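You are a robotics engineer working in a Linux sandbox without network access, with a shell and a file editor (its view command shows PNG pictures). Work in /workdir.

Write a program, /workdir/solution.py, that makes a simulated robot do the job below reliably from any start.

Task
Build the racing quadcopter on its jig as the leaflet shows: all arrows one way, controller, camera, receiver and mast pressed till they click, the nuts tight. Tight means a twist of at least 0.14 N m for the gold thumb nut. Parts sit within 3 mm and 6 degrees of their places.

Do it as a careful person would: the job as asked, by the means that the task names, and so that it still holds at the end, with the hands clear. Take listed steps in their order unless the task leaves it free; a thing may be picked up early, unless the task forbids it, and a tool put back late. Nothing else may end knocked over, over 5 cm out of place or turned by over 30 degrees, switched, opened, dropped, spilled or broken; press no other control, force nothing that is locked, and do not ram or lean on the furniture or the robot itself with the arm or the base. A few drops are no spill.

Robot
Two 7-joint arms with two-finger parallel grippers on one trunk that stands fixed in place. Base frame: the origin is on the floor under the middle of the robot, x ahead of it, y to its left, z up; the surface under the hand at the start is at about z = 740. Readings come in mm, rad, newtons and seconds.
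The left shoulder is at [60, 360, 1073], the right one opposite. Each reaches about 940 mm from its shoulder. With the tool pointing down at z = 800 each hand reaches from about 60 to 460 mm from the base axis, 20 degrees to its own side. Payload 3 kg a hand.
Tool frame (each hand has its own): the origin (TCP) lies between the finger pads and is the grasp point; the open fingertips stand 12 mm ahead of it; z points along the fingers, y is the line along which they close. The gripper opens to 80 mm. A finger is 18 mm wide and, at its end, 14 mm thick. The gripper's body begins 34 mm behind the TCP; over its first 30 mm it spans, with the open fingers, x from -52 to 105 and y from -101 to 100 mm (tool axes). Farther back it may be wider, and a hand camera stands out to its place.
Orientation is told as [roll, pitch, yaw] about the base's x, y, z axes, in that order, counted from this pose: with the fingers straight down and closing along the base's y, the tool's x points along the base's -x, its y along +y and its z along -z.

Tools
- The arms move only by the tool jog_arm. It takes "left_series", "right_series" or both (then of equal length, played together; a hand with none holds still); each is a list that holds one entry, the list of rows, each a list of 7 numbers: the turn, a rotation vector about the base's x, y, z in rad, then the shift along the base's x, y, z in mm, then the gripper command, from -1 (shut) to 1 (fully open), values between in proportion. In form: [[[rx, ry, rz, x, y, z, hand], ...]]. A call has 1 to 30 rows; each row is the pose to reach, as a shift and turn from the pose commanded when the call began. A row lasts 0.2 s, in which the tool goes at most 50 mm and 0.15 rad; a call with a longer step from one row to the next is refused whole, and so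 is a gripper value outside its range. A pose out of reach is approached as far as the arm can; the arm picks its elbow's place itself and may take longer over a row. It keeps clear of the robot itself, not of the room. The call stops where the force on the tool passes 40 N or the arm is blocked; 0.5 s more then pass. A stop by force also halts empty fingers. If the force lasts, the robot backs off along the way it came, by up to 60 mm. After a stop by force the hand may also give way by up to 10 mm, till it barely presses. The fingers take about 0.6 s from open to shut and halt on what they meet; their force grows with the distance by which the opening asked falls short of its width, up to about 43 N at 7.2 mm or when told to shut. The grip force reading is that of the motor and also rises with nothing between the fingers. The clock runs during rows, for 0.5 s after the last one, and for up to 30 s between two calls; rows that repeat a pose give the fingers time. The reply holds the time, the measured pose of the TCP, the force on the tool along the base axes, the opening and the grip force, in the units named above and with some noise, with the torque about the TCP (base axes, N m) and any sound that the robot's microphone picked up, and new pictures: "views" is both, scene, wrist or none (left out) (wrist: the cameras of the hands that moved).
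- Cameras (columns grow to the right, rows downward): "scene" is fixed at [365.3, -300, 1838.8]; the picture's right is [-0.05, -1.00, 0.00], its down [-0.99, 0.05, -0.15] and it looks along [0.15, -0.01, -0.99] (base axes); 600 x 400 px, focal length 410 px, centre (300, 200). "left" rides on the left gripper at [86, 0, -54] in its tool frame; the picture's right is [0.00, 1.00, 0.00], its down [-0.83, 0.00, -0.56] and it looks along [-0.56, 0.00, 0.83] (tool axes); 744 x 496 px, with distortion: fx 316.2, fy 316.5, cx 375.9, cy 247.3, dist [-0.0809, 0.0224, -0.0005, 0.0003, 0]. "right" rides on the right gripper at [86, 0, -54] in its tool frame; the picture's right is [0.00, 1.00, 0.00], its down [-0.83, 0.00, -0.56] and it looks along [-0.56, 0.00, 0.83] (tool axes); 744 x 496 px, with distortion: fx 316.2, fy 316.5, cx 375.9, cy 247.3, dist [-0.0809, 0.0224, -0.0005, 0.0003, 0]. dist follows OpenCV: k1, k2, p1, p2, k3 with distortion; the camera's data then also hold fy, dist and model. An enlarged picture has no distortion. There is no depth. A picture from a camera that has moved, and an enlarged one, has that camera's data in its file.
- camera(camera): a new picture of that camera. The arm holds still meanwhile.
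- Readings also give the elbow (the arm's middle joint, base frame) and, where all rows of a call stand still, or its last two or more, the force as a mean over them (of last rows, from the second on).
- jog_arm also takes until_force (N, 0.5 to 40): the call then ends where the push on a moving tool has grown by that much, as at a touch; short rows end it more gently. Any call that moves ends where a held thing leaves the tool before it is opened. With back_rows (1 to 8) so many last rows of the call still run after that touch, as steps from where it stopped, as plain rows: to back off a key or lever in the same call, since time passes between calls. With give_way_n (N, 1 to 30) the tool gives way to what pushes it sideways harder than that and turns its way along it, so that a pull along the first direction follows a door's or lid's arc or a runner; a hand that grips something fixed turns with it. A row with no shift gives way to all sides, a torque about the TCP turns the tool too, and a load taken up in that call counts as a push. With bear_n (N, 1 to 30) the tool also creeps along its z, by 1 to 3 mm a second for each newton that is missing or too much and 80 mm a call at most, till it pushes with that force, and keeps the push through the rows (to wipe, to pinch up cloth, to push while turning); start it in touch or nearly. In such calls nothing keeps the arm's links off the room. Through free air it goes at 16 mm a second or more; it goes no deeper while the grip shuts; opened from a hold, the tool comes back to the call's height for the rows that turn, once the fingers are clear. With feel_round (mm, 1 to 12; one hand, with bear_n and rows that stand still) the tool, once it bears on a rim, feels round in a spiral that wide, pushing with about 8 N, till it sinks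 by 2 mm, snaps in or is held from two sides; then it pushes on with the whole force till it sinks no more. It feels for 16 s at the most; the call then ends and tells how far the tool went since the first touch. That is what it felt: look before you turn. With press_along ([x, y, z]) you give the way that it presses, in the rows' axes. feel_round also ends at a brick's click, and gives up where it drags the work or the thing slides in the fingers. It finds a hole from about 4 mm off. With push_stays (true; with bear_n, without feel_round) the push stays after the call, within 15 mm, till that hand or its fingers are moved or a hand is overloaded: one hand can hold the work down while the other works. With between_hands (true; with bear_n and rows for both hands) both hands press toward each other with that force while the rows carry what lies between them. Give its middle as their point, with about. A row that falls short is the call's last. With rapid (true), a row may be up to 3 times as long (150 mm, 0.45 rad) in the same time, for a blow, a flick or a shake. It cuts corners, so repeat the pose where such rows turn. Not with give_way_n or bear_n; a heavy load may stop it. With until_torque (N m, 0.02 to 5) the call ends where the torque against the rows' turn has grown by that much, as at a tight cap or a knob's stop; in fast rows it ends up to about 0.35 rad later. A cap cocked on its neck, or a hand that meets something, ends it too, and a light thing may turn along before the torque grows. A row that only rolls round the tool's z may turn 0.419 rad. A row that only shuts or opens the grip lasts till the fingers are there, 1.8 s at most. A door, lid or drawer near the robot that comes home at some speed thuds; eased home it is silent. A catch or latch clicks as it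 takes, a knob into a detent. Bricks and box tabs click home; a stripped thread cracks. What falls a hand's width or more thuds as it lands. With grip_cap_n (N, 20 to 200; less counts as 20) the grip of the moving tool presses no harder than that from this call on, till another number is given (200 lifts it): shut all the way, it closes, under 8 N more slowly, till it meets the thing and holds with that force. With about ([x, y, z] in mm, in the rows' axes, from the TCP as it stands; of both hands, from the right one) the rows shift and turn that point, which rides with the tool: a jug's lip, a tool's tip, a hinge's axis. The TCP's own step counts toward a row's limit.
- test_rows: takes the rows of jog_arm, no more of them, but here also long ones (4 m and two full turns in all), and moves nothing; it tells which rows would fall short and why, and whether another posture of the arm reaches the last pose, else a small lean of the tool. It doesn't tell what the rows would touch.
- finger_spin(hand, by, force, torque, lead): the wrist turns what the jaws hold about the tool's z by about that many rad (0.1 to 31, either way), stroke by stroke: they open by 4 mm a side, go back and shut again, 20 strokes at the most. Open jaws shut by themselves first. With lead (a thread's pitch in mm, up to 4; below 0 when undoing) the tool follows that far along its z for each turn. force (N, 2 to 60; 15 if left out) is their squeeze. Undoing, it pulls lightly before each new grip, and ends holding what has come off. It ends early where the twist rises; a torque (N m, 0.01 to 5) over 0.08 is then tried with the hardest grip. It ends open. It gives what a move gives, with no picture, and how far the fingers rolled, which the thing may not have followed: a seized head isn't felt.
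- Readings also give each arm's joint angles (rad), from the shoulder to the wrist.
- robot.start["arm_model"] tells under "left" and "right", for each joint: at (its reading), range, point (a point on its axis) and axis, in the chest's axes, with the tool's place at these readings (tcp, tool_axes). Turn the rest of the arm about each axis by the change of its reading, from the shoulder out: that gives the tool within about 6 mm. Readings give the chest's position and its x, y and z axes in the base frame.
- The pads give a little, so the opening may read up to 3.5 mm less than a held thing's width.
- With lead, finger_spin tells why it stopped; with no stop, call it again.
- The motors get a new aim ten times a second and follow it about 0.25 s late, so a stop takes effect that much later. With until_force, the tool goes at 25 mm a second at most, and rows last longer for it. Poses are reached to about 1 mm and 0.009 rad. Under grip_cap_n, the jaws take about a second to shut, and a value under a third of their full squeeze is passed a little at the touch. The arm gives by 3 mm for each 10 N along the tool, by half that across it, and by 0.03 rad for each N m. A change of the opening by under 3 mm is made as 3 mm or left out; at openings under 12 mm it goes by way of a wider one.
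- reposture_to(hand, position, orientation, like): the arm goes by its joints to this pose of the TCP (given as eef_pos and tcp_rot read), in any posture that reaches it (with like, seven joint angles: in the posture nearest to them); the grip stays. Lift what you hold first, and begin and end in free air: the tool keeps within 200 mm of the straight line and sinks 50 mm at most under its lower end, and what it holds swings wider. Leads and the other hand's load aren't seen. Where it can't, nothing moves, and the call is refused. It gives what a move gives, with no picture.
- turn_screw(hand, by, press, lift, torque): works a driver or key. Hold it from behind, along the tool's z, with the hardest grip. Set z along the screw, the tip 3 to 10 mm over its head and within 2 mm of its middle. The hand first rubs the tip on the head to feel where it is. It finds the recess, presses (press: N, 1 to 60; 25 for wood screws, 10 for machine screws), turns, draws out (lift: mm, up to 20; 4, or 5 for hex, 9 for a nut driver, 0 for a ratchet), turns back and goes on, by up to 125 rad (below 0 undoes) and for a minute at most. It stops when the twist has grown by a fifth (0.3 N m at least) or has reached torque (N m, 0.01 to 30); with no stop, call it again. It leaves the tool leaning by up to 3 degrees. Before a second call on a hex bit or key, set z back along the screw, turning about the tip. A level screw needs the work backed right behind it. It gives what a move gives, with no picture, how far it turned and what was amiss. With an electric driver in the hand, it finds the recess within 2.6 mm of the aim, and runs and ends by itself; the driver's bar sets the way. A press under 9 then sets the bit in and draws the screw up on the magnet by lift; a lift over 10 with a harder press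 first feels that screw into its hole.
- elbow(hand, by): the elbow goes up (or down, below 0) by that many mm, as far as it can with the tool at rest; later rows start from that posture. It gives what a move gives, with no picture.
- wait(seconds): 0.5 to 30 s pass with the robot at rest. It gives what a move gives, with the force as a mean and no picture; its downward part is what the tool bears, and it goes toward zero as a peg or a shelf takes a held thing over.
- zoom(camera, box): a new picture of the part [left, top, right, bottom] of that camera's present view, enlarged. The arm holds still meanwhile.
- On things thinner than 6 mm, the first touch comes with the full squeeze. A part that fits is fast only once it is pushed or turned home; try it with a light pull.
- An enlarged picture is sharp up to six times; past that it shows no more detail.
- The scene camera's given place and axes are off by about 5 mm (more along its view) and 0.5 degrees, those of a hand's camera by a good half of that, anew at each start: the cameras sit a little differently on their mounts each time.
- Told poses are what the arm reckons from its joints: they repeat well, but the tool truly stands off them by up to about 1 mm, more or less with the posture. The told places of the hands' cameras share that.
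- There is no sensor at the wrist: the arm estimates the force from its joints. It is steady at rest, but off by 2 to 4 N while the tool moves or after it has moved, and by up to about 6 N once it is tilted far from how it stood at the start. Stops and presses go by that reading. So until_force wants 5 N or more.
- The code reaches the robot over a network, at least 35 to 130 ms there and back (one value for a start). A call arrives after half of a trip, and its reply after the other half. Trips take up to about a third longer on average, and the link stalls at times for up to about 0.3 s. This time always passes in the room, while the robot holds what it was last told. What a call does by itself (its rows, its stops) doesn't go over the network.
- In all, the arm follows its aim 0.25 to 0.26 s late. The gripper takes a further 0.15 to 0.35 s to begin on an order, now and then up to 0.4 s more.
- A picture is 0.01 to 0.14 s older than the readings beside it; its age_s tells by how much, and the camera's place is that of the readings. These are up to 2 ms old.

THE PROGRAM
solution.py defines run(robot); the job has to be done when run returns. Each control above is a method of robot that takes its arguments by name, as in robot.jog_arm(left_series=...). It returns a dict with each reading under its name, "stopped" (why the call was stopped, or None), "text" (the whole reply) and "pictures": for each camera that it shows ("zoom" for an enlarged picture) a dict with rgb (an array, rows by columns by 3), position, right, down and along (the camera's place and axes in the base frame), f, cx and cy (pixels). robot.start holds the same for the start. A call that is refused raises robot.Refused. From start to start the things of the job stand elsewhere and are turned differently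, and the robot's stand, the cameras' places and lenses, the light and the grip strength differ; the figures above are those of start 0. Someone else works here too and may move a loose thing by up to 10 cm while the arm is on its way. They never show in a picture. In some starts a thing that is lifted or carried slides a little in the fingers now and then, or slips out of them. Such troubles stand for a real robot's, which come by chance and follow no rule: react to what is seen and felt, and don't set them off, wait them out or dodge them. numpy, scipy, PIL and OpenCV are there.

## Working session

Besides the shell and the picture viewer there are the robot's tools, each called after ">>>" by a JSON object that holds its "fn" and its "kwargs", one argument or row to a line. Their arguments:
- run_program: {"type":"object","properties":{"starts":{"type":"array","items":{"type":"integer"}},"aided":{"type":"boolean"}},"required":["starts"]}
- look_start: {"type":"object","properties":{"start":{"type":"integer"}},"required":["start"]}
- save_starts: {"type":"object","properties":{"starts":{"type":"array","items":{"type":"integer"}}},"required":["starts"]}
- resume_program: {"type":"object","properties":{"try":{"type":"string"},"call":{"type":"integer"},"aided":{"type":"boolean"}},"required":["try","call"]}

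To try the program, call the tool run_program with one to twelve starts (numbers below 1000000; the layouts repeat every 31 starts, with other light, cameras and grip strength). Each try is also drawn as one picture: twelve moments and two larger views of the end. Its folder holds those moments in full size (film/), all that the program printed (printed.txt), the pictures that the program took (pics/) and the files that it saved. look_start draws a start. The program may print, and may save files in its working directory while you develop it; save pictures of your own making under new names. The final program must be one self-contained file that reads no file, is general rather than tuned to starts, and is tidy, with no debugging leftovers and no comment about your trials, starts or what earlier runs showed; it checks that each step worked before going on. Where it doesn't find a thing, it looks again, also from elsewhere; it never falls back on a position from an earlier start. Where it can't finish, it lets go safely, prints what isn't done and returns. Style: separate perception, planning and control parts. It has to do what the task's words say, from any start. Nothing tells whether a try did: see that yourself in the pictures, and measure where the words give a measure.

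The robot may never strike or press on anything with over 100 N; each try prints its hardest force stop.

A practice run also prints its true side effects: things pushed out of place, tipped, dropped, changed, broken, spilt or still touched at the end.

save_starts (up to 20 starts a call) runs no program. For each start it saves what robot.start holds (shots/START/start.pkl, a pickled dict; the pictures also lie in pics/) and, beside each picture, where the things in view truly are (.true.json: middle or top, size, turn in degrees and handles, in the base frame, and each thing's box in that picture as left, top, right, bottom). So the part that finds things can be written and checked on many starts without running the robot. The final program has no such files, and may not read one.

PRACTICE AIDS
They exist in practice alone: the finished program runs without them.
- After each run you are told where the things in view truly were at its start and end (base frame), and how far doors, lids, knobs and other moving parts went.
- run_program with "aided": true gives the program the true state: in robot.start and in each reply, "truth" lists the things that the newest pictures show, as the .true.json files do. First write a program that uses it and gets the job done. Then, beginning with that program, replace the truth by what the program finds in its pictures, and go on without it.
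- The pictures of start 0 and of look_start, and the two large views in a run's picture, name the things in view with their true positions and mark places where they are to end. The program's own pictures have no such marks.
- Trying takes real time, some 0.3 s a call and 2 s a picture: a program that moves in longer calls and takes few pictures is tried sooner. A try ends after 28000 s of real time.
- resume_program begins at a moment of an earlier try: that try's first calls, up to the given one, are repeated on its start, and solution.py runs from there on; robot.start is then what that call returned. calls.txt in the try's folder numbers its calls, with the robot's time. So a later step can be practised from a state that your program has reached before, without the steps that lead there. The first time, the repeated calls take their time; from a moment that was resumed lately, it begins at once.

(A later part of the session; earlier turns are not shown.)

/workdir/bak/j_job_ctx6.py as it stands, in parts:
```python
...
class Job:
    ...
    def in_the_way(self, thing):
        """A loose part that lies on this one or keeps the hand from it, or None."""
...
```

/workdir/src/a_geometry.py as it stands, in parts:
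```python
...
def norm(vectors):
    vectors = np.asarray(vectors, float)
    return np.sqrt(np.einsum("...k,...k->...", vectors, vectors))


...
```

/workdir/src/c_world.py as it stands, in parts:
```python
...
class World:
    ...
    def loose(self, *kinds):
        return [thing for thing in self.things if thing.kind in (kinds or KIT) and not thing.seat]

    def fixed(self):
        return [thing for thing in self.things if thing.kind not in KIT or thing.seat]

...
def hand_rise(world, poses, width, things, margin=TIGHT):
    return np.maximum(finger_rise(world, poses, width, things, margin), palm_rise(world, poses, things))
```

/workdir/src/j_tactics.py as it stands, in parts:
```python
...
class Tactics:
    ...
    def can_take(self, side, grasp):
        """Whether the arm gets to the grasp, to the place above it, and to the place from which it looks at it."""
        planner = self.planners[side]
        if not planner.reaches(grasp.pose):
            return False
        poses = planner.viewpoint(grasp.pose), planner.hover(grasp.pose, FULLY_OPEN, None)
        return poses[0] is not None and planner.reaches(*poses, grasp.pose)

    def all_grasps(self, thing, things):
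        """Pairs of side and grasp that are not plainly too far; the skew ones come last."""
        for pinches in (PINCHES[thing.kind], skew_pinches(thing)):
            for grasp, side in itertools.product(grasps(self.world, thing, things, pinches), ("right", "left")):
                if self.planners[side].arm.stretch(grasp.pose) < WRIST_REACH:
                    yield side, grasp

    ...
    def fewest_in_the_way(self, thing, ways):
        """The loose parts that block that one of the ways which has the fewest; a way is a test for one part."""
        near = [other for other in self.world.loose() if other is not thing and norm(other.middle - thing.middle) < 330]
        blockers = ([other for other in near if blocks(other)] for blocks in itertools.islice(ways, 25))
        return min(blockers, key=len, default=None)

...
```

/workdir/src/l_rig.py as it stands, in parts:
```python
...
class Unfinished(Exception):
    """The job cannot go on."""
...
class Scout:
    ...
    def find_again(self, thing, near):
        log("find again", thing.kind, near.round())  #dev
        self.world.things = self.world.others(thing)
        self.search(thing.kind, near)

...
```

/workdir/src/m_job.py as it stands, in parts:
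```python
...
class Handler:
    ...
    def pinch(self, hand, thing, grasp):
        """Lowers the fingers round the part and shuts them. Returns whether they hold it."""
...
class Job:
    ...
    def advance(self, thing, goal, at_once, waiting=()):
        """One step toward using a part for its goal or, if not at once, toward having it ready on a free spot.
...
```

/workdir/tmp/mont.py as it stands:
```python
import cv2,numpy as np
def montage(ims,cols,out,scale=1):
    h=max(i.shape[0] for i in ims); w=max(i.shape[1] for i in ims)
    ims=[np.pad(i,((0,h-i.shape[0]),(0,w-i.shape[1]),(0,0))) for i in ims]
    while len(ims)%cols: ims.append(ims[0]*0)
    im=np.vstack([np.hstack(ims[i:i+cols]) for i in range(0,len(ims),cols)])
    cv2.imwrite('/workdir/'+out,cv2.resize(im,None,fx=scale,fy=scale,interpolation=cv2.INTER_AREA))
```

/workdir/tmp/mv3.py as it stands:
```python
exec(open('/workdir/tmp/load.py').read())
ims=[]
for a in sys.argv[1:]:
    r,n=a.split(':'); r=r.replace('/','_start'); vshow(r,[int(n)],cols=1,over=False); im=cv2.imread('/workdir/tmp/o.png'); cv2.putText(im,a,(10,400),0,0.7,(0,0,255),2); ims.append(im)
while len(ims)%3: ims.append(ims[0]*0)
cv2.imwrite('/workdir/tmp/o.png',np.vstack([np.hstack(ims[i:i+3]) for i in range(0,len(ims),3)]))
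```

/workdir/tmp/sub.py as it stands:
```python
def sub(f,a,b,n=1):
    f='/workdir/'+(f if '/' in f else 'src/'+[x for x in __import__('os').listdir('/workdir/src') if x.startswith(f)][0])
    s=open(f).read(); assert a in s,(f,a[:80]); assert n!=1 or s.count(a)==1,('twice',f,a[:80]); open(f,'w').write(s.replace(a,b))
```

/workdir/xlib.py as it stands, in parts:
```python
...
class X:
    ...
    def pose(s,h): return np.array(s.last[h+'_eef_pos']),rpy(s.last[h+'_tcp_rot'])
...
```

```bash
cd /workdir && cat src/l_*.py; cat src/i_*.py
```

```text
# =====================================================================================
# Control, part 2: moving the arms about, and looking for things
# =====================================================================================

STATIONS = {  # for each round of looking: the camera's place from the jig, how steeply it looks down, and its turn
    "right": [[(-220, -230, 80, 0), (30, -240, 65, 0), (10, 0, 65, 0), (-220, 30, 80, 0)],
              [(-280, -120, 88, 0), (-100, -240, 75, -35), (90, -230, 58, -20), (-90, 60, 75, 20)]],
    "left": [[(-220, 390, 80, 0), (-110, 220, 68, 0), (10, 400, 65, 0)],
             [(-270, 280, 88, 0), (-100, 430, 75, -25), (70, 330, 58, 0)]]}


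class Unfinished(Exception):
    """The job cannot go on."""


class Rig:
    """The two arms. One works while the other one is parked, and an empty hand travels open."""

    def __init__(self, robot, world):
        self.hands = {side: Hand(robot, side) for side in PARKS}
        left, right = (hand.arm for hand in self.hands.values())
        self.planners = {"left": Planner(world, left, right), "right": Planner(world, right, left)}
        self.working, self.knocks = self.hands["left"], 0

    def lift_clear(self, hand, least=0.0):
        planner = self.planners[hand.side]
        widths = [hand.width] if hand.load else [hand.width, (hand.width + FULLY_OPEN) / 2, FULLY_OPEN]
        heights = [planner.hover(hand.pose, width, hand.load, least)[2, 3] - hand.pose[2, 3] for width in widths]
        if max(heights) > 0.5:
            hand.go(raised(hand.pose, max(heights)))

    def travel(self, hand, *poses):
        """Takes the hand to the first pose, in free air, in a stance that suits the rest. Returns whether it did."""
        if self.working not in (None, hand):
            self.park()
        self.working = hand
        self.lift_clear(hand)
        if not hand.load and hand.opening < FULLY_OPEN:
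            hand.grip(FULLY_OPEN)
        stops = self.planners[hand.side].route(hand.pose, hand.joints, poses, hand.width, hand.load)
        stopped = stops and any(hand.swing(*stop) for stop in stops)
        if stopped or not stops:  #dev
            log.say("travel", hand.side, stopped and hand.stopped or stopped or "no route", hand.pose[:3, 3].round(), poses[0][:3, 3].round())  #dev
        if stopped:
            self.knocks += "force" in (hand.stopped or "")
            hand.hold_still(3)
            hand.go(raised(hand.pose, 15))
            if self.knocks > 3:
                raise Unfinished("something that cannot be made out is in the hand's way")
        return bool(stops) and not stopped

    def park(self):
        hand = self.working
        for _ in range(3):
            if self.working is None or self.travel(hand, PARKS[hand.side]):
                self.working = None
                return
            hand.go(raised(hand.pose, 40))
        raise Unfinished(f"the {hand.side} arm finds no way back")


class Scout:
    """Takes pictures, and keeps the world up to date with them."""

    def __init__(self, rig, world):
        self.rig, self.world = rig, world

    def look_from(self, hand, place, elevation, yaw=0.0, leeway=180):
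        """A picture from that place of the camera, or from so much nearer; None if the hand cannot get there."""
        planner, back = self.rig.planners[hand.side], unit((hand.arm.shoulder - place) * [1, 1, 0])
        pose = turn(z=yaw) @ turn(y=elevation + np.arcsin((TOOL_DOWN @ hand.mount)[2, 2])) @ TOOL_DOWN
        for distance in range(0, leeway + 1, 20):
            pose[:3, 3] = place + distance * back - pose[:3, :3] @ hand.mount[:3, 3]
            if hand.arm.stretch(pose) < EASY_STRETCH and planner.reaches(pose):
                if planner.headroom([pose], FULLY_OPEN, None)[0] < 0 and self.rig.travel(hand, pose):
                    hand.hold_still()
                    return hand.look()
        return None

    def look_at(self, place, count=2):
        """Up to so many pictures of a place on the table, from different sides."""
        views, bearings = [], []
        tall = [thing for thing in self.world.things
                if thing.high[2] > place[2] + 35 and norm((thing.middle - place)[:2]) > thing.shape.radius / 2]
        for hand in sorted(self.rig.hands.values(),
                           key=lambda hand: norm((place - hand.arm.shoulder)[:2]) - 150 * (hand is self.rig.working)):
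            ahead = np.arctan2(*(place - hand.arm.shoulder)[1::-1])
            for elevation, aside in itertools.product((68, 56, 44), (-20, 20, 0, -50, 50)):
                bearing = ahead + aside * DEG
                eye = place - apply(turn(z=bearing) @ turn(y=elevation * DEG), (250, 0, 0))
                hidden = any(thing.hides(place + 15 * UP, eye) for thing in tall)
                if len(views) < count and not hidden and all(abs(bearing - other) > 0.3 for other in bearings):
                    view = self.look_from(hand, eye, elevation * DEG, bearing, 0)
                    views, bearings = (views + [view], bearings + [bearing]) if view else (views, bearings)
            if views:
                break
        return views

    def tour(self, hand, number):
        """Pictures of the hand's side of the table, each with the tool's pose."""
        shots = []
        for x, y, elevation, yaw in STATIONS[hand.side][number]:
            view = self.look_from(hand, self.world.jig.middle + [x, y, 330], elevation * DEG, yaw * DEG)
            shots += [(hand.pose, view)] if view else []
        return shots

    def find_jig(self):
        world, hand, views = self.world, self.rig.hands["right"], []
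        ahead = hand.arm.shoulder * [1, 1, 0] + [440, 140, world.level + 340]
        world.jig = Thing("jig", shift(*ahead[:2] + [150, 0], world.level), 1.0)
        for y in (0, 170, -130):
            views += filter(None, [self.look_from(hand, ahead + [0, y, 0], 65 * DEG)])
            entry = find_wooden("jig", views, world.level, world.jig.middle)
            log("jig", entry.pose[:3, 3], entry.score)  #dev
            if entry.score > 0.55:
                world.jig.put(entry.pose, 1.0)
                return world.things.append(world.jig)
        raise Unfinished("the jig is not to be seen")

    def survey(self):
        """Finds the jig, sets the cameras right by it and by the fingers, and then finds everything else."""
        world, hands, shots, finger_views = self.world, list(self.rig.hands.values()), [], []
        self.find_jig()
        for number, hand in enumerate(hands):
            own = self.tour(hand, 0)
            finger_views.append(mount_from_fingers(hand.look(apply(hand.pose, FINGERS.corners * 1.1)), hand.pose))
            hand.mount, hand.neutral = finger_views[-1].camera, table_colour([view.rgb for _, view in own])
            shots += [(number, tool, view) for tool, view in own]
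        views = [view for _, _, view in shots]

        def remount():
            for number, tool, view in shots:
                view.camera, view.neutral, view.mask = tool @ hands[number].mount, hands[number].neutral, None

        remount()
        pose = find_wooden("jig", views, world.level, world.jig.middle).pose
        (hands[0].mount, hands[1].mount), pose = calibrate([hand.mount for hand in hands], finger_views, shots, pose)
        world.jig.put(flat(*pose[:3, 3], yaw_of(pose)), 0.3)
        world.level = pose[2, 3]
        remount()
        find_everything(world, views)
        log("missing", KIT - Counter(thing.kind for thing in world.things), [(t.kind, t.middle.round()) for t in world.things if t.kind not in KIT], world.walls)  #dev
        for kind in self.missing_kinds():
            self.follow_hints(kind, 1)
        if self.missing_kinds():
            self.look_around(1)
        log.dump(world)  #dev

    def missing_kinds(self):
        return [kind for kind in SEARCH_ORDER if self.world.missing(kind)]

    def look_around(self, number):
        hands = sorted(self.rig.hands.values(), key=lambda hand: hand is not self.rig.working)
        self.take_stock([view for hand in hands for _, view in self.tour(hand, number)])

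    def follow_hints(self, kind, wanted):
        """Takes a closer look at doubtful finds of a kind, as long as so many of it are missing."""
        for _ in range(3):
            hints = [hint for hint in self.world.hints if hint.kind == kind]
            hint = max(hints, key=lambda hint: hint.score, default=None)
            if hint and self.world.missing(kind) >= wanted:
                self.take_stock(self.look_at(apply(hint.pose, SHAPES[kind].middle)))
                self.world.hints = [other for other in self.world.hints
                                    if norm(other.pose[:3, 3] - hint.pose[:3, 3]) > 40]

    def search(self, kind, near=None):
        """Looks for a part until one more of its kind is known: round the place given, at doubtful finds, all over."""
        missing = self.world.missing(kind)
        if near is not None:
            under = [thing for thing in self.world.fixed() if thing.kind != "leaflet"]
            top = self.world.heights(near[None, :2], ROOMY, under)
            self.take_stock(self.look_at(np.r_[near[:2], min(top[0], self.world.level + 70)], 3))
        for number in (1, 0):
            self.follow_hints(kind, missing)
            if self.world.missing(kind) >= missing:
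                self.look_around(number)
        self.follow_hints(kind, missing)

    def take_stock(self, views):
        """Forgets the parts that are no longer where they were, and looks for all that are missing."""
        gone = [thing for thing in self.world.loose() if missed_in(views, thing, self.world)]
        self.world.things = self.world.others(*gone)
        log("stock", "gone", [thing.kind for thing in gone], "missing", self.missing_kinds())  #dev
        find_parts(self.world, views, self.missing_kinds(), tumbled=True)
        self.check_build(views)

    def check_build(self, views):
        """Takes note of parts that have been knocked off the build, as they can be until the deck plate is on."""
        world = self.world
        built = [thing for thing in world.things if thing.seat and world.open_seats("deck plate")]
        large_unseen = any(SHAPES[kind].radius > 50 for kind in self.missing_kinds())  # it might hide the build
        if not large_unseen and any(knocked_off(views, thing, world) for thing in built):
            views = self.look_at(world.jig.middle + 20 * UP, 3)
            off = [thing for thing in built if knocked_off(views, thing, world)]
            log.say("knocked off", [thing.kind for thing in off])  #dev
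            world.things = world.others(*(built if world.occupant(SEATS[0]) in off else off))
            find_parts(world, views, self.missing_kinds(), tumbled=True)

    def find_again(self, thing, near):
        log("find again", thing.kind, near.round())  #dev
        self.world.things = self.world.others(thing)
        self.search(thing.kind, near)

    def review(self, thing):
        """Finds a part afresh from several sides; what was known stands if that neither shows nor rules it out."""
        world, missing, views = self.world, self.world.missing(thing.kind), self.look_at(thing.middle, 3)
        ruled_out = missed_in(views, thing, world)
        world.things.remove(thing)
        find_parts(world, views, [thing.kind], tumbled=True)
        log("review", thing.kind, ruled_out, world.missing(thing.kind) > missing)  #dev
        if world.missing(thing.kind) > missing and not ruled_out:
            world.things.append(Thing(thing.kind, thing.pose, SECOND_LOOK))

    def inspect(self, hand, thing):
        """Measures a part, and those beside it, from close by. Returns whether it is still there."""
        hand.hold_still()
        view = hand.look(np.vstack([thing.middle + box(-38, 38, -38, 38, 0, 0),
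                                    apply(thing.pose, thing.shape.corners * 1.15)]))
        pose, score = close_fit(self.world, thing, view)
        log("inspect", thing.kind, round(score, 2), step_between(thing.pose, pose) * [1, 1, 1, 57, 57, 57])  #dev
        if score < SURE:
            return False
        thing.put(pose, 0.4)
        for other in self.world.loose():
            if other is not thing and other.kind == thing.kind and overlap(thing.kind, pose, other.kind, other.pose):
                self.world.things.remove(other)
            elif other.doubt > 1 and norm(other.middle - thing.middle) < 60 + other.shape.radius:
                if view.sees(apply(other.pose, other.shape.points)).mean() > 0.7:
                    other_pose, score = close_fit(self.world, other, view)
                    if score > SURE + 0.1:
                        other.put(other_pose, 0.8)
        return True

    def measure_load(self, hand, view=None):
        """Measures how the part lies in the fingers, and returns whether that is much as it was thought to be.

        A part that cannot be made out counts as held askew.
        """
        load = hand.load
        if load.pinch.skew:
            return True
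        view = view or hand.look(apply(hand.pose @ load.hold, load.thing.shape.corners * 1.3))
        measured, score = held_fit(view, hand.pose, load)
        hand.load = measured if score > 0.4 else load._replace(pinch=load.pinch._replace(skew=True))
        points = part_points(load.thing.kind)
        return norm(apply(hand.load.hold, points) - apply(load.hold, points)).max() < 3 + load.thing.shape.radius / 25

    def finds_seated(self, hand, seat):
        """Whether a part shows on its seat, from where the hand is or else from farther off."""
        home = self.world.jig.pose @ seat.pose
        hand.hold_still()
        view = hand.look(apply(home, np.vstack([SHAPES[seat.kind].corners * 1.15, box(-35, 35, -35, 35, 0, 0)])))
        return is_seated(self.world, seat, view) or any(
            is_seated(self.world, seat, view) for view in self.look_at(apply(home, SHAPES[seat.kind].middle)))
# =====================================================================================
# Planning, part 3: grasps, ways to let go, and strokes that draw a far part nearer
# =====================================================================================

Grasp = namedtuple("Grasp", "pose opening pinch firm roomy cost")
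Release = namedtuple("Release", "turns cost pose rest")
Stroke = namedtuple("Stroke", "start pull cost")
LEANS = np.array([0, 15, -15, 28, -26, -34, 40, 49, 55]) * DEG  # about the closing line; above zero the camera goes up
LEAN_AT_RELEASE = {"standoff": 9 * DEG, "mast": 9 * DEG, "nut": 15 * DEG, "camera": 20 * DEG, "receiver": 20 * DEG,
                   "controller": 30 * DEG, "power board": 30 * DEG}
HOES = ("orange arm", "white arm")
TOPPLES_AT = {"orange arm": 0.42, "white arm": 0.42, "bottom plate": 0.72}  # the roll at which it falls over
STROKE_TURNS, STROKE_SLOPES = range(-45, 46, 5), np.array([38, 32, 26, 21, 17]) * DEG
EASY_STRETCH = 688.0


def strain(stretch):
< truncated lines 272-284 >
...  the slope of the line between the two faces."""
    point, upright = apply(pose, pinch.point), pose[2, 2] > 0.85
    lines = np.outer((1, -1), unit(np.array(pinch.axis, float))) if pinch.axis else at_height(circle(0, 0, 1, 24), 0)
    for across in lines @ pose[:3, :3].T:
        if abs(across[2]) > (0.45 if pinch.axis or upright else 0.14):
            continue
        if upright:
            yield shift(*point) @ tool_frame(across, -pose[:3, 2]) @ shift(z=pinch.sink - 12), 0.0, True, across[2]
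        for closing in [unit(across * [1, 1, 0])] * int(abs(across[2]) < 0.27) + [across] * int(abs(across[2]) > 0.14):
            for lean in LEANS[int(pose[2, 2] > 0.9995):]:
                inset = shift(4.5 * np.clip(lean / 0.5, -1, 1), 0, pinch.sink * (1 - 0.3 * abs(lean)) - 12)
                yield shift(*point) @ tool_frame(closing, -UP) @ turn(y=lean) @ inset, lean, False, across[2]


def skew_pinches(thing):
    """Pinches along level lines: across a motor arm's bar, or any way through a small part that isn't round from above.

    A finger is kept from between the receiver's antennas, where it would stick.
    """
    if "plate" in thing.kind or thing.kind in ROUND and abs(thing.pose[2, 2]) > 0.7:
        return []
    middles = [np.r_[thing.shape.solids[0].middle[:2], thing.shape.middle[2]]]
    lines, pinches = at_height(circle(0, 0, 1, 24)[:12], 0), []
    if thing.kind in HOES:
        middles, lines = np.array([(x, 0, 4) for x in range(0, 105, 8)]), [unit(cross(UP, thing.pose[:3, 0]))]
    for middle, line in itertools.product(middles, lines):
        along, aside = np.array([line, cross(UP, line)]) @ thing.pose[:3, :3]
        points = part_points(thing.kind) - middle
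        extent = points[np.abs(points @ aside) < 11] @ along
        point = middle + along * (extent.max() + extent.min()) / 2
        cost = 2.5 + (thing.kind in HOES) * abs(middle[0] - 48) / 25
        if thing.kind != "receiver" or abs(along[0]) < 0.6:
            pinches.append(Pinch(tuple(point), tuple(along), np.ptp(extent), 5, 0.8, cost, True))
    return pinches


def grasps(world, thing, things, pinches):
    """The grasps at these pinches of a part at which the hand touches none of these things, cheapest first."""
    found, spare = [], 0 if "plate" in thing.kind else 1
    for pinch in pinches:
        options = list(pinch_poses(thing.pose, pinch))
        if not options:
            continue
        poses = np.array([option[0] for option in options])
        slants = np.array([option[3] for option in options]) - poses[:, 2, 1]
        limit = (apply(thing.pose, pinch.point)[2] - placed(poses, PAD[PAD[:, 1] == 0])[..., 2].min(1)
                 - np.abs(slants) * pinch.width / 2 - pinch.least + 1e-6)
        misses = world.misses_at(thing, pinch)
        shut = np.max([finger_rise(world, poses, width, things) + spare for width in [pinch.width] + [0] * pinch.skew]
                      + [palm_rise(world, poses, things + [thing])], axis=0)
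        todo = np.flatnonzero(shut < limit)
        for play, price in ((13, 0.0), (7.5, 0.5)):
            opening = min(pinch.width + play, FULLY_OPEN)
            if not len(todo):
                break
            rise = np.maximum(shut[todo], finger_rise(world, poses[todo], opening, things + [thing]) + spare).clip(0)
            fits = rise < limit[todo]
            chosen, rise, todo = todo[fits], rise[fits], todo[~fits]
            if not len(chosen):
                continue
            final = poses[chosen].copy()
            final[:, 2, 3] += rise
            palm = placed(final, PALM_POINTS[::3])
            roomy = palm_rise(world, final, things, ROOMY) < 0
            price = price + 0.5 * (finger_rise(world, final, opening, things, WIDE) > 1) + 0.5 * ~roomy
            price = price + 1.5 * ((world.clutter_at(palm) > palm[..., 2]).sum(1) > 2)
            for pose, index, room, extra in zip(final, chosen, roomy, price + rise / 8 + 1.5 * misses):
                _, lean, square, _ = options[index]
                firm = square and pinch.cost < 1 and misses < 2
                found.append(Grasp(pose, opening, pinch, firm, room, pinch.cost + abs(lean) * 1.5 + extra))
    return sorted(found, key=lambda grasp: grasp.cost)


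def load_of(thing, tool, pinch):
    """The load as the fingers leave it when they shut at that pinch: square between their pads."""
    hold = inverse(tool) @ thing.pose
    point = apply(hold, pinch.point)
    if pinch.axis:
        line = hold[:3, :3] @ unit(np.array(pinch.axis, float))
        spin = cross(line * np.sign(line[1]), ACROSS) * ([0, 0, 1] if "plate" in thing.kind else 1)
    else:
        spin = cross(hold[:3, 2], hold[:3, 2] * [1, 0, 1])
    hold = shift(*point * [1, 0, 1]) @ turn(*spin) @ shift(*-point) @ hold
    if thing.kind == "standoff" and hold[2, 2] > 0:  # its two ends are alike
        hold = hold @ shift(z=30) @ turn(x=np.pi)
    return Load(thing, hold, pinch)


def way_out(world, load, tool):
    """The tool's poses that draw a part from under any overhang of the build, which it would lift off the jig."""
    gaps = {thing: thing.gaps_over(load.thing, TIGHT) for thing in world.things if thing.seat}
    roofs = {thing: gap[gap > -1].min() for thing, gap in gaps.items() if (gap > -1).any()}
    if not roofs:
        return []
    steps = np.vstack([circle(0, 0, radius, 24) for radius in range(4, 65, 4)])
    tools = np.array([shift(*step) @ tool for step in steps])
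    points = placed(tools @ load.hold, part_points(load.thing.kind))
    rises = np.maximum(world.rise(points, TIGHT, world.others(load.thing, *roofs)).clip(0),
                       hand_rise(world, tools, load.pinch.width, world.others(load.thing)))
    rises = np.maximum.accumulate(rises.reshape(-1, 24)).ravel() + 1
    best = np.argmin(rises + norm(steps) / 6 + 100 * (world.rise(points, WIDE, list(roofs)) > 3))
    return [raised(tool, max(0, min(rises[best], *roofs.values()))), raised(tools[best], rises[best])]


def seat_options(world, seat, load):
    """The ways to bring a part to its seat, as (cost, tool pose, opening at which to let go), cheapest first."""
    spins = np.linspace(0, 2 * np.pi, 24, endpoint=False) if seat.kind in ROUND else [0]
    poses = np.array([world.jig.pose @ seat.pose @ turn(z=spin) @ inverse(load.hold) for spin in spins])
    things, width = world.fixed() + world.to_come(seat), load.pinch.width
    shut, options = hand_rise(world, poses, width, things), {}
    for play, price in ((5, 1.0), (8, 0.4), (13, 0.0)):
        opening = min(width + play, FULLY_OPEN)
        rise = np.maximum(shut, finger_rise(world, poses, opening, things))
        price = price + 0.5 * (finger_rise(world, poses, opening, things, WIDE) > 0.5)
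        options.update({k: (price[k], poses[k], opening) for k in np.flatnonzero(rise < 0.6)})
    return sorted(options.values(), key=lambda option: option[0])


@functools.cache
def turns_to_upright(kind):
    """For each rest of a part, how many times it has to be set down anew until it stands upright."""
    ups = [rest[2, :3] for rest in rests(kind)]
    lines = [unit(np.array(pinch.axis or ALONG, float)) for pinch in PINCHES[kind]]
    counts = [0] + [4] * (len(ups) - 1)
    for _, (a, b) in itertools.product(range(3), itertools.permutations(range(len(ups)), 2)):
        if ups[a] @ ups[b] > -0.3 and any(abs(line @ ups[a]) < 0.3 and abs(line @ ups[b]) < 0.3 for line in lines):
            counts[a] = min(counts[a], counts[b] + 1)
    return counts


def to_topple(load):
    """Whether the load lay so that it is best turned toward upright by tilting it and letting it fall over."""
    kind, up = load.thing.kind, load.thing.pose[2, 2]
    return bool(load.pinch.skew and up < -0.5 if kind in HOES else kind in TOPPLES_AT and up < 0.5)


def opening_for(load):
    return min(load.pinch.width + 9 + 15 * to_topple(load), FULLY_OPEN)


def releases(level, load):
    """The ways to set the load down at the origin of a bare table, best first.

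    A skew load keeps its side down. Failing that it is put down aslant, like a propped plate, to settle by itself.
    """
    kind, shape, found, lay = load.thing.kind, load.thing.shape, [], rest_of(load.thing.kind, load.thing.pose)
    attitudes = [(rest, 0, 0) for number, rest in enumerate(rests(kind)) if number == lay or not load.pinch.skew]
    attitudes += [(grounded(shape, load.thing.pose), 0, 4)] * (load.pinch.skew or kind in PROPPED)
    if to_topple(load):
        attitudes = attitudes if load.thing.pose[2, 2] > -0.5 else []
        attitudes += [(grounded(shape, load.thing.pose @ turn(x=TOPPLES_AT[kind] * way)), way, 0)
                      for way in (1, -1) if way * load.thing.pose[2, 1] < 0.8]
    hand = np.vstack([finger_points(opening_for(load))[::2], PALM_POINTS[::3]])
    margins = np.where(hand[:, 2] < -33, 3.0, 0.2)
    for rest, roll, price in attitudes:
        if kind in ROUND and rest_of(kind, rest):
            down = inverse(load.hold)[:2, 2]
            rest = rest @ turn(z=np.arctan2(-rest[2, 1], -rest[2, 0]) - np.arctan2(down[1], down[0]))
        tool = rest @ inverse(load.hold)
        if abs(tool[2, 1]) > 0.45 and not roll:
            continue
        for lean in np.arange(0, LEAN_AT_RELEASE.get(kind, 6 * DEG) + 1e-6, 3 * DEG):
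            pose = turn(*tool[:3, 1] * lean * np.sign(cross(tool[:3, 2], -UP) @ tool[:3, 1])) @ rest
            pose = raised(pose, -lowest(shape, pose))
            drop = max(0.0, (margins - apply(pose @ inverse(load.hold), hand)[:, 2]).max())
            if drop < (2.5 if shape.radius < 50 else 7) and (pose @ inverse(load.hold))[2, 2] < -0.35:
                end = laid_flat(kind, rest @ turn(x=roll), level, 1e4 * UP)
                found.append(Release(turns_to_upright(kind)[rest_of(kind, end)], price + 4 * lean + drop / 3,
                                     raised(pose, level + drop), end))
                break
    return sorted(found, key=lambda release: release[:2])


def free_spots(world, thing, shoulders, avoid):
    """Places on the bare table, within easy reach from these shoulders, that have room for a part; best first."""
    jig, pitch = world.jig.middle, 5.0
    places = np.stack(np.mgrid[jig[0] - 340:jig[0] + 150:pitch, jig[1] - 420:jig[1] + 520:pitch], -1)
    taken = world.heights(places, WIDE, world.others(thing)) > world.level + 1
    taken |= world.clutter_at(places) > world.level + 1
    taken |= (np.abs(places - jig[:2]) < np.abs(world.jig.high - jig)[:2] + 15).all(-1)
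    room = distance_transform_edt(np.pad(~taken, 1))[1:-1, 1:-1] * pitch
    reach = np.array([norm(places - shoulder[:2]) for shoulder in shoulders])
    cost = (-np.minimum(room - 0.8 * thing.shape.radius, 40) / 12
            + np.maximum(reach.max(0) - 660, 0) / 30 + np.maximum(420 - reach.min(0), 0) / 30
            + norm(places - thing.middle[:2]) / 600 + norm(places - jig[:2]) / 400)
    for out, distance in world.walls:
        cost += np.maximum(130 - distance + places @ out[:2], 0) / 30
    for other in avoid:
        cost += np.maximum(150 + thing.shape.radius / 2 - norm(places - other.middle[:2]), 0) / 15
    cost[(room < min(thing.shape.radius, 34) + 4) | (reach.max(0) > 780)] = np.inf
    spots = []
    while len(spots) < 16 and np.isfinite(cost.min()):
        spots.append(places[np.unravel_index(cost.argmin(), cost.shape)])
        cost[norm(places - spots[-1]) < 35] = np.inf
    return spots


def is_hoe(load):
    """Whether a motor arm is held by its motor so that its bar slopes away from the hand."""
    bar = -load.hold[:3, 0]
    return load.thing.kind in HOES and bar[2] > 0.4 and abs(bar[1]) < 0.55 and inverse(load.hold)[0, 3] > 80


@functools.cache
def hoe_loads():
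    """The best ways of holding a motor arm to draw things with."""
    hoe = Thing(HOES[0], np.eye(4), 0.0)
    poses = [pose for pose, lean, _, _ in pinch_poses(hoe.pose, MOTOR_PINCH) if round(lean / DEG) in (-34, 49, 55)]
    return list(filter(is_hoe, (load_of(hoe, pose, MOTOR_PINCH) for pose in poses)))


def hoe_poses(target, bearing):
    """Poses of a motor arm whose end dips behind a part, for a pull about that way: (cost, pose, turn from there)."""
    points, tip = apply(target.pose, part_points(target.kind)), SHAPES[HOES[0]].corners[:, 0].min()
    aims = [apply(target.pose, pinch.point) for pinch in PINCHES[target.kind] if pinch.cost < 1]
    offsets = (0, 9, -9) if 25 < target.shape.radius < 50 else (0,)
    for aim, aside, offset in itertools.product(aims[:3 if target.shape.radius > 50 else 1], STROKE_TURNS, offsets):
        frame = flat(*aim[:2], target.low[2], bearing + aside * DEG) @ shift(y=offset)
        band = apply(inverse(frame), points)
        band = band[np.abs(band[:, 1]) < 9]
        top = band[:, 2].max()
        heights = {max(top - dip, min(2.5, top / 2)) for dip in (4, 9, 50)}
        for slope, height in itertools.product(STROKE_SLOPES, heights):
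            behind = (band[:, 0] - np.maximum(band[:, 2] + 2 - height, 0) / np.tan(slope)).min() - 2.5
            cost = abs(aside) / 40 + abs(offset) / 18 - 3 * slope + 8 / max(top - height, 3)
            yield cost, frame @ shift(behind, 0, height) @ turn(y=-slope) @ shift(-tip), aside


def strokes(world, load, target, arm, things):
    """The ways to lower the bar's end behind a far part and to draw that toward the arm's shoulder, cheapest first."""
    bearing, points = np.arctan2(*(arm.shoulder - target.middle)[1::-1]), apply(target.pose, part_points(target.kind))
    bar, distances, pulls, options = apply(load.hold, part_points(load.thing.kind)), np.arange(8, 121, 8), {}, []
    for aside in STROKE_TURNS:
        way = turn(z=bearing + aside * DEG)[:3, 0]
        track = points[:, :2] + distances[:, None, None] * way[:2]
        free = world.heights(track, WIDE, things).max(1) < target.low[2] + 2
        pulls[aside] = way * (distances[np.cumprod(free) > 0].max(initial=6) - 6)
    for cost, pose, aside in hoe_poses(target, bearing):
        start = pose @ inverse(load.hold)
        stretch = arm.stretch(start)
        for veer in {0, np.clip(aside, -20, 20)} if stretch < WRIST_REACH else ():
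            pull = pulls[aside - veer]
            if norm(pull) > 35:
                options.append(Stroke(start, pull, cost + strain(stretch) + abs(veer) / 30 - norm(pull) / 40))

    def clear(tools):
        return ((hand_rise(world, tools, load.pinch.width, things, WIDE) < -2)
                & (world.rise(placed(tools, bar), WIDE, things) < -1))

    options.sort(key=lambda stroke: stroke.cost)
    for batch in (options[first:first + 40] for first in range(0, len(options), 40)):
        for start, pull, cost in itertools.compress(batch, clear(np.array([stroke.start for stroke in batch]))):
            pull = pull * np.cumprod(clear(np.array([shift(*pull * k / 11) @ start for k in range(1, 12)]))).sum() / 11
            if norm(pull) > 35 and hand_rise(world, start[None], load.pinch.width, [target], WIDE)[0] < -2:
                yield Stroke(start, pull, cost)
```

```bash
cd /workdir/tmp && cat > fx.py <<'EOF'
from sub import sub
sub('j_', '''    def fewest_in_the_way(self, thing, ways):
        """The loose parts that block that one of the ways which has the fewest; a way is a test for one part."""
        near = [other for other in self.world.loose() if other is not thing and norm(other.middle - thing.middle) < 330]
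        blockers = ([other for other in near if blocks(other)] for blocks in itertools.islice(ways, 25))
        return min(blockers, key=len, default=None)

    def pinch_blockers(self, thing):
        """The loose parts that keep the hands from a part; None if no hand would reach it even without them."""
        return self.fewest_in_the_way(thing, (
            lambda other, grasp=grasp: hand_rise(self.world, grasp.pose[None], grasp.opening, [other])[0] > 0.05
            for side, grasp in self.all_grasps(thing, self.world.fixed()) if self.can_take(side, grasp)))
''', '''    def in_the_way(self, thing, ways):
        """For each way to get at a part, the loose parts that block it; a way is a test for one of them."""
        near = [other for other in self.world.loose() if other is not thing and norm(other.middle - thing.middle) < 330]
        return ([other for other in near if blocks(other)] for blocks in itertools.islice(ways, 25))

    def pinch_blockers(self, thing):
        """The fewest loose parts that keep the hands from a part; None if it is not they that do."""
        def blocks(other, grasp):
            return any(hand_rise(self.world, grasp.pose[None], width, [other])[0] > 0.05
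                       for width in (grasp.opening, 0 if grasp.pinch.skew else grasp.pinch.width))

        ways = (functools.partial(blocks, grasp=grasp)
                for side, grasp in self.all_grasps(thing, self.world.fixed()) if self.can_take(side, grasp))
        return min(filter(None, self.in_the_way(thing, ways)), key=len, default=None)
''')
sub('j_', '''        return self.fewest_in_the_way(target, ways)''', '''        return min(self.in_the_way(target, ways), key=len, default=None)''')
sub('m_', '''        self.tidied, self.tried = Counter(), Counter()''', '''        self.tidied, self.tried, self.doubted = Counter(), Counter(), Counter()''')
sub('m_', '''        if not any(self.advance(thing, seat, True) for thing in things):
            raise Unfinished(f"the {seat.kind} cannot be reached")
''', '''        if not any(self.advance(thing, seat, True) for thing in things):
            self.doubted[seat.kind] += 1
            if self.doubted[seat.kind] > 2:
                raise Unfinished(f"the {seat.kind} cannot be reached")
            self.scout.find_again(things[0], things[0].middle)
''')
EOF
python3 fx.py && cd .. && export OMP_NUM_THREADS=1 && grep -n "fewest_in_the_way\|pinch_blockers" src/*.py | head && cat tmp/load.py | head -20 && (time python3 tmp/st.py 2>&1 | tail -30)
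```

```text
src/j_tactics.py:162:    def pinch_blockers(self, thing):
src/m_job.py:294:        if self.move_aside(cover or tactics.pinch_blockers(thing), waiting):
import sys,pickle,glob,json,time,os
sys.path[:0]=['/workdir/tmp','/workdir']
log=lambda *a:None
for f_ in sorted(glob.glob('/workdir/src/[a-y]_*.py')): exec(compile(open(f_).read(),f_,'exec'))
from mont import montage
np.set_printoptions(suppress=True,precision=2,linewidth=170)
def campose(p):
    T=np.eye(4); R=np.array([p['right'],p['down'],p['along']]).T; u,_,v=np.linalg.svd(R); T[:3,:3]=u@v; T[:3,3]=p['position']; return T
def draw(view,items,most=1500,gamma=.7,scale=1):
    im=(255*(view.rgb[:,:,::-1]/255.)**gamma).astype('u1').copy()
    if scale!=1: im=cv2.resize(im,None,fx=scale,fy=scale,interpolation=cv2.INTER_CUBIC)
    for sh,T in items:
        for p in outline(sh,T,view,most)[1]: cv2.circle(im,tuple((((p+.5)*scale-.5)*16).astype(int)),11,(0,255,0),-1,cv2.LINE_AA,4)
    return im
NAMES={'bottom plate':'bottom plate','orange motor arm':'orange arm','white motor arm':'white arm','grey deck plate':'deck plate','blue power board':'power board','purple standoff':'standoff','top plate':'top plate','red flight controller':'controller','yellow nose camera':'camera','green tail receiver':'receiver','white compass mast':'mast','gold thumb nut':'nut'}
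def truepose(t):
    k=NAMES[t['name']]; return k,shift(*t['centre'])@turn(0,0,t['yaw']*DEG)@(turn(np.pi/2,0,0) if k=='camera' and t['tilt']>80 else np.eye(4))@shift(*-SHAPES[k].middle)
def vload(run,n):
    d=pickle.load(open(f'/workdir/runs/{run}/v{n:03d}.pkl','rb')); pic=dict(d['pic'],rgb=cv2.imdecode(d['rgb'],1))
    v=View(pic,d['camera'],[(hand_shape(round(d['width'])),d['tool'])],d['neutral'])
standoff [434. 159. 745.] tilt 90 cover []
  all 2 can take 2 release 1 Counter({('skew', ''): 2})
  fixed 444 can take 411 release 308 Counter({('skew', ''): 330, ((0, 0, 24), None): 28, ((0, 0, 6), None): 28, ((0, 0, 15), (0, 0, 1)): 25})
  none 452 can take 419 release 312 Counter({('skew', ''): 338, ((0, 0, 24), None): 28, ((0, 0, 6), None): 28, ((0, 0, 15), (0, 0, 1)): 25})
  blockers ['nut']
nut [428. 141. 745.] tilt 0 cover []
  all 27 can take 24 release 24 Counter({((0, 0, 7.5), None): 24})
  fixed 330 can take 299 release 299 Counter({((0, 0, 7.5), None): 299})
  none 332 can take 301 release 301 Counter({((0, 0, 7.5), None): 301})
  blockers ['standoff']
top plate [584. -53. 777.] tilt 62 cover []
  all 0 can take 0 release 0 Counter()
  fixed 0 can take 0 release 0 Counter()
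  none 0 can take 0 release 0 Counter()
  blockers None
top plate [ 650. -294.  787.] tilt 55 cover []
  all 0 can take 0 release 0 Counter()
  fixed 0 can take 0 release 0 Counter()
  none 0 can take 0 release 0 Counter()
  blockers None
real	0m27.551s
user	0m26.325s
sys	0m0.496s
```

```bash
cd /workdir && export OMP_NUM_THREADS=1 && tail -25 runs/052_start47/log.txt | cut -c1-200; echo; tail -30 runs/052_start50/log.txt | cut -c1-160; python3 tmp/mv3.py 052/50:67 052/50:76 052/54:101
```

```text
   view 127
1053.1   held top plate 0.92 [-0.18 -0.16 -0.06  0.28 -0.05 -0.02] 0.92 [-0.18 -0.16 -0.07  0.27 -0.04 -0.02]
   view 128
1056.7   held top plate 0.94 [ 0.02  0.07 -0.01 -0.09  0.02 -0.01] 0.94 [ 0.02  0.07 -0.01 -0.09  0.02 -0.02]
1056.7 set down top plate [ 548.37 -422.22  739.5 ] 0 45
   view 129
1066.5   close top plate 0.98 0.97 0.2
1066.5 inspect top plate 0.97 [ 0.5  -0.97  0.16  0.   -0.01  0.12]
1067.8 take top plate right direct [0. 0. 2.] 0.33 [ 548.86 -423.19  751.81] 0 45 421
1074.7 gripped 57.3 58
   view 130
1076.7   held top plate 0.94 [ 0.44 -0.12  0.03  0.13 -0.04  0.13] 0.93 [ 0.44 -0.12  0.03  0.12 -0.04  0.13]
1085.1 inject top plate [626.  12. 842.]
1085.1 dropped top plate [626.  12. 842.]
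1085.1 find again top plate [626.  12. 740.]
   view 131
   view 132
   view 133
1093.9 stock gone [] missing ['top plate']
1093.9 found top plate [ 771. -245.  785.] 0.62 76
1093.9 tidy top plate [ 771. -245.  785.]
1093.9 blocked top plate [ 771. -245.  785.] ['top plate']
1093.9   stroke blockers None
1093.9 blocked top plate [ 771. -245.  785.] ['top plate']
1093.9   stroke blockers None

 736.9 stock gone [] missing ['deck plate']
 736.9 found deck plate [ 593. -275.  780.] 0.4 51
 736.9 found deck plate [ 593. -268.  781.] 0.37 44
   view 106
   view 107
 750.2 stock gone [] missing ['deck plate']
 750.2 found deck plate [ 591. -279.  784.] 0.45 52
 750.2 found deck plate [ 593. -289.  779.] 0.48 47
   view 108
   view 109
 764.0 stock gone [] missing ['deck plate']
 764.0 found deck plate [ 594. -290.  777.] 0.48 49
 764.0 found deck plate [ 583. -291.  799.] 0.42 56
   view 110
   view 111
   view 112
   view 113
   view 114
   view 115
   view 116
 798.7 stock gone [] missing ['deck plate']
 798.7 found deck plate [ 563. -273.  828.] 0.37 77
 798.7 found deck plate [936.  18. 835.] 0.51 36
 798.7 stock gone [] missing ['deck plate']
   view 117
   view 118
 830.3 stock gone [] missing ['deck plate']
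 830.3 found deck plate [ 962. -464.  795.] 0.46 29
 830.3 found deck plate [ 588. -293.  791.] 0.45 51
 830.3 stock gone [] missing ['deck plate']
```

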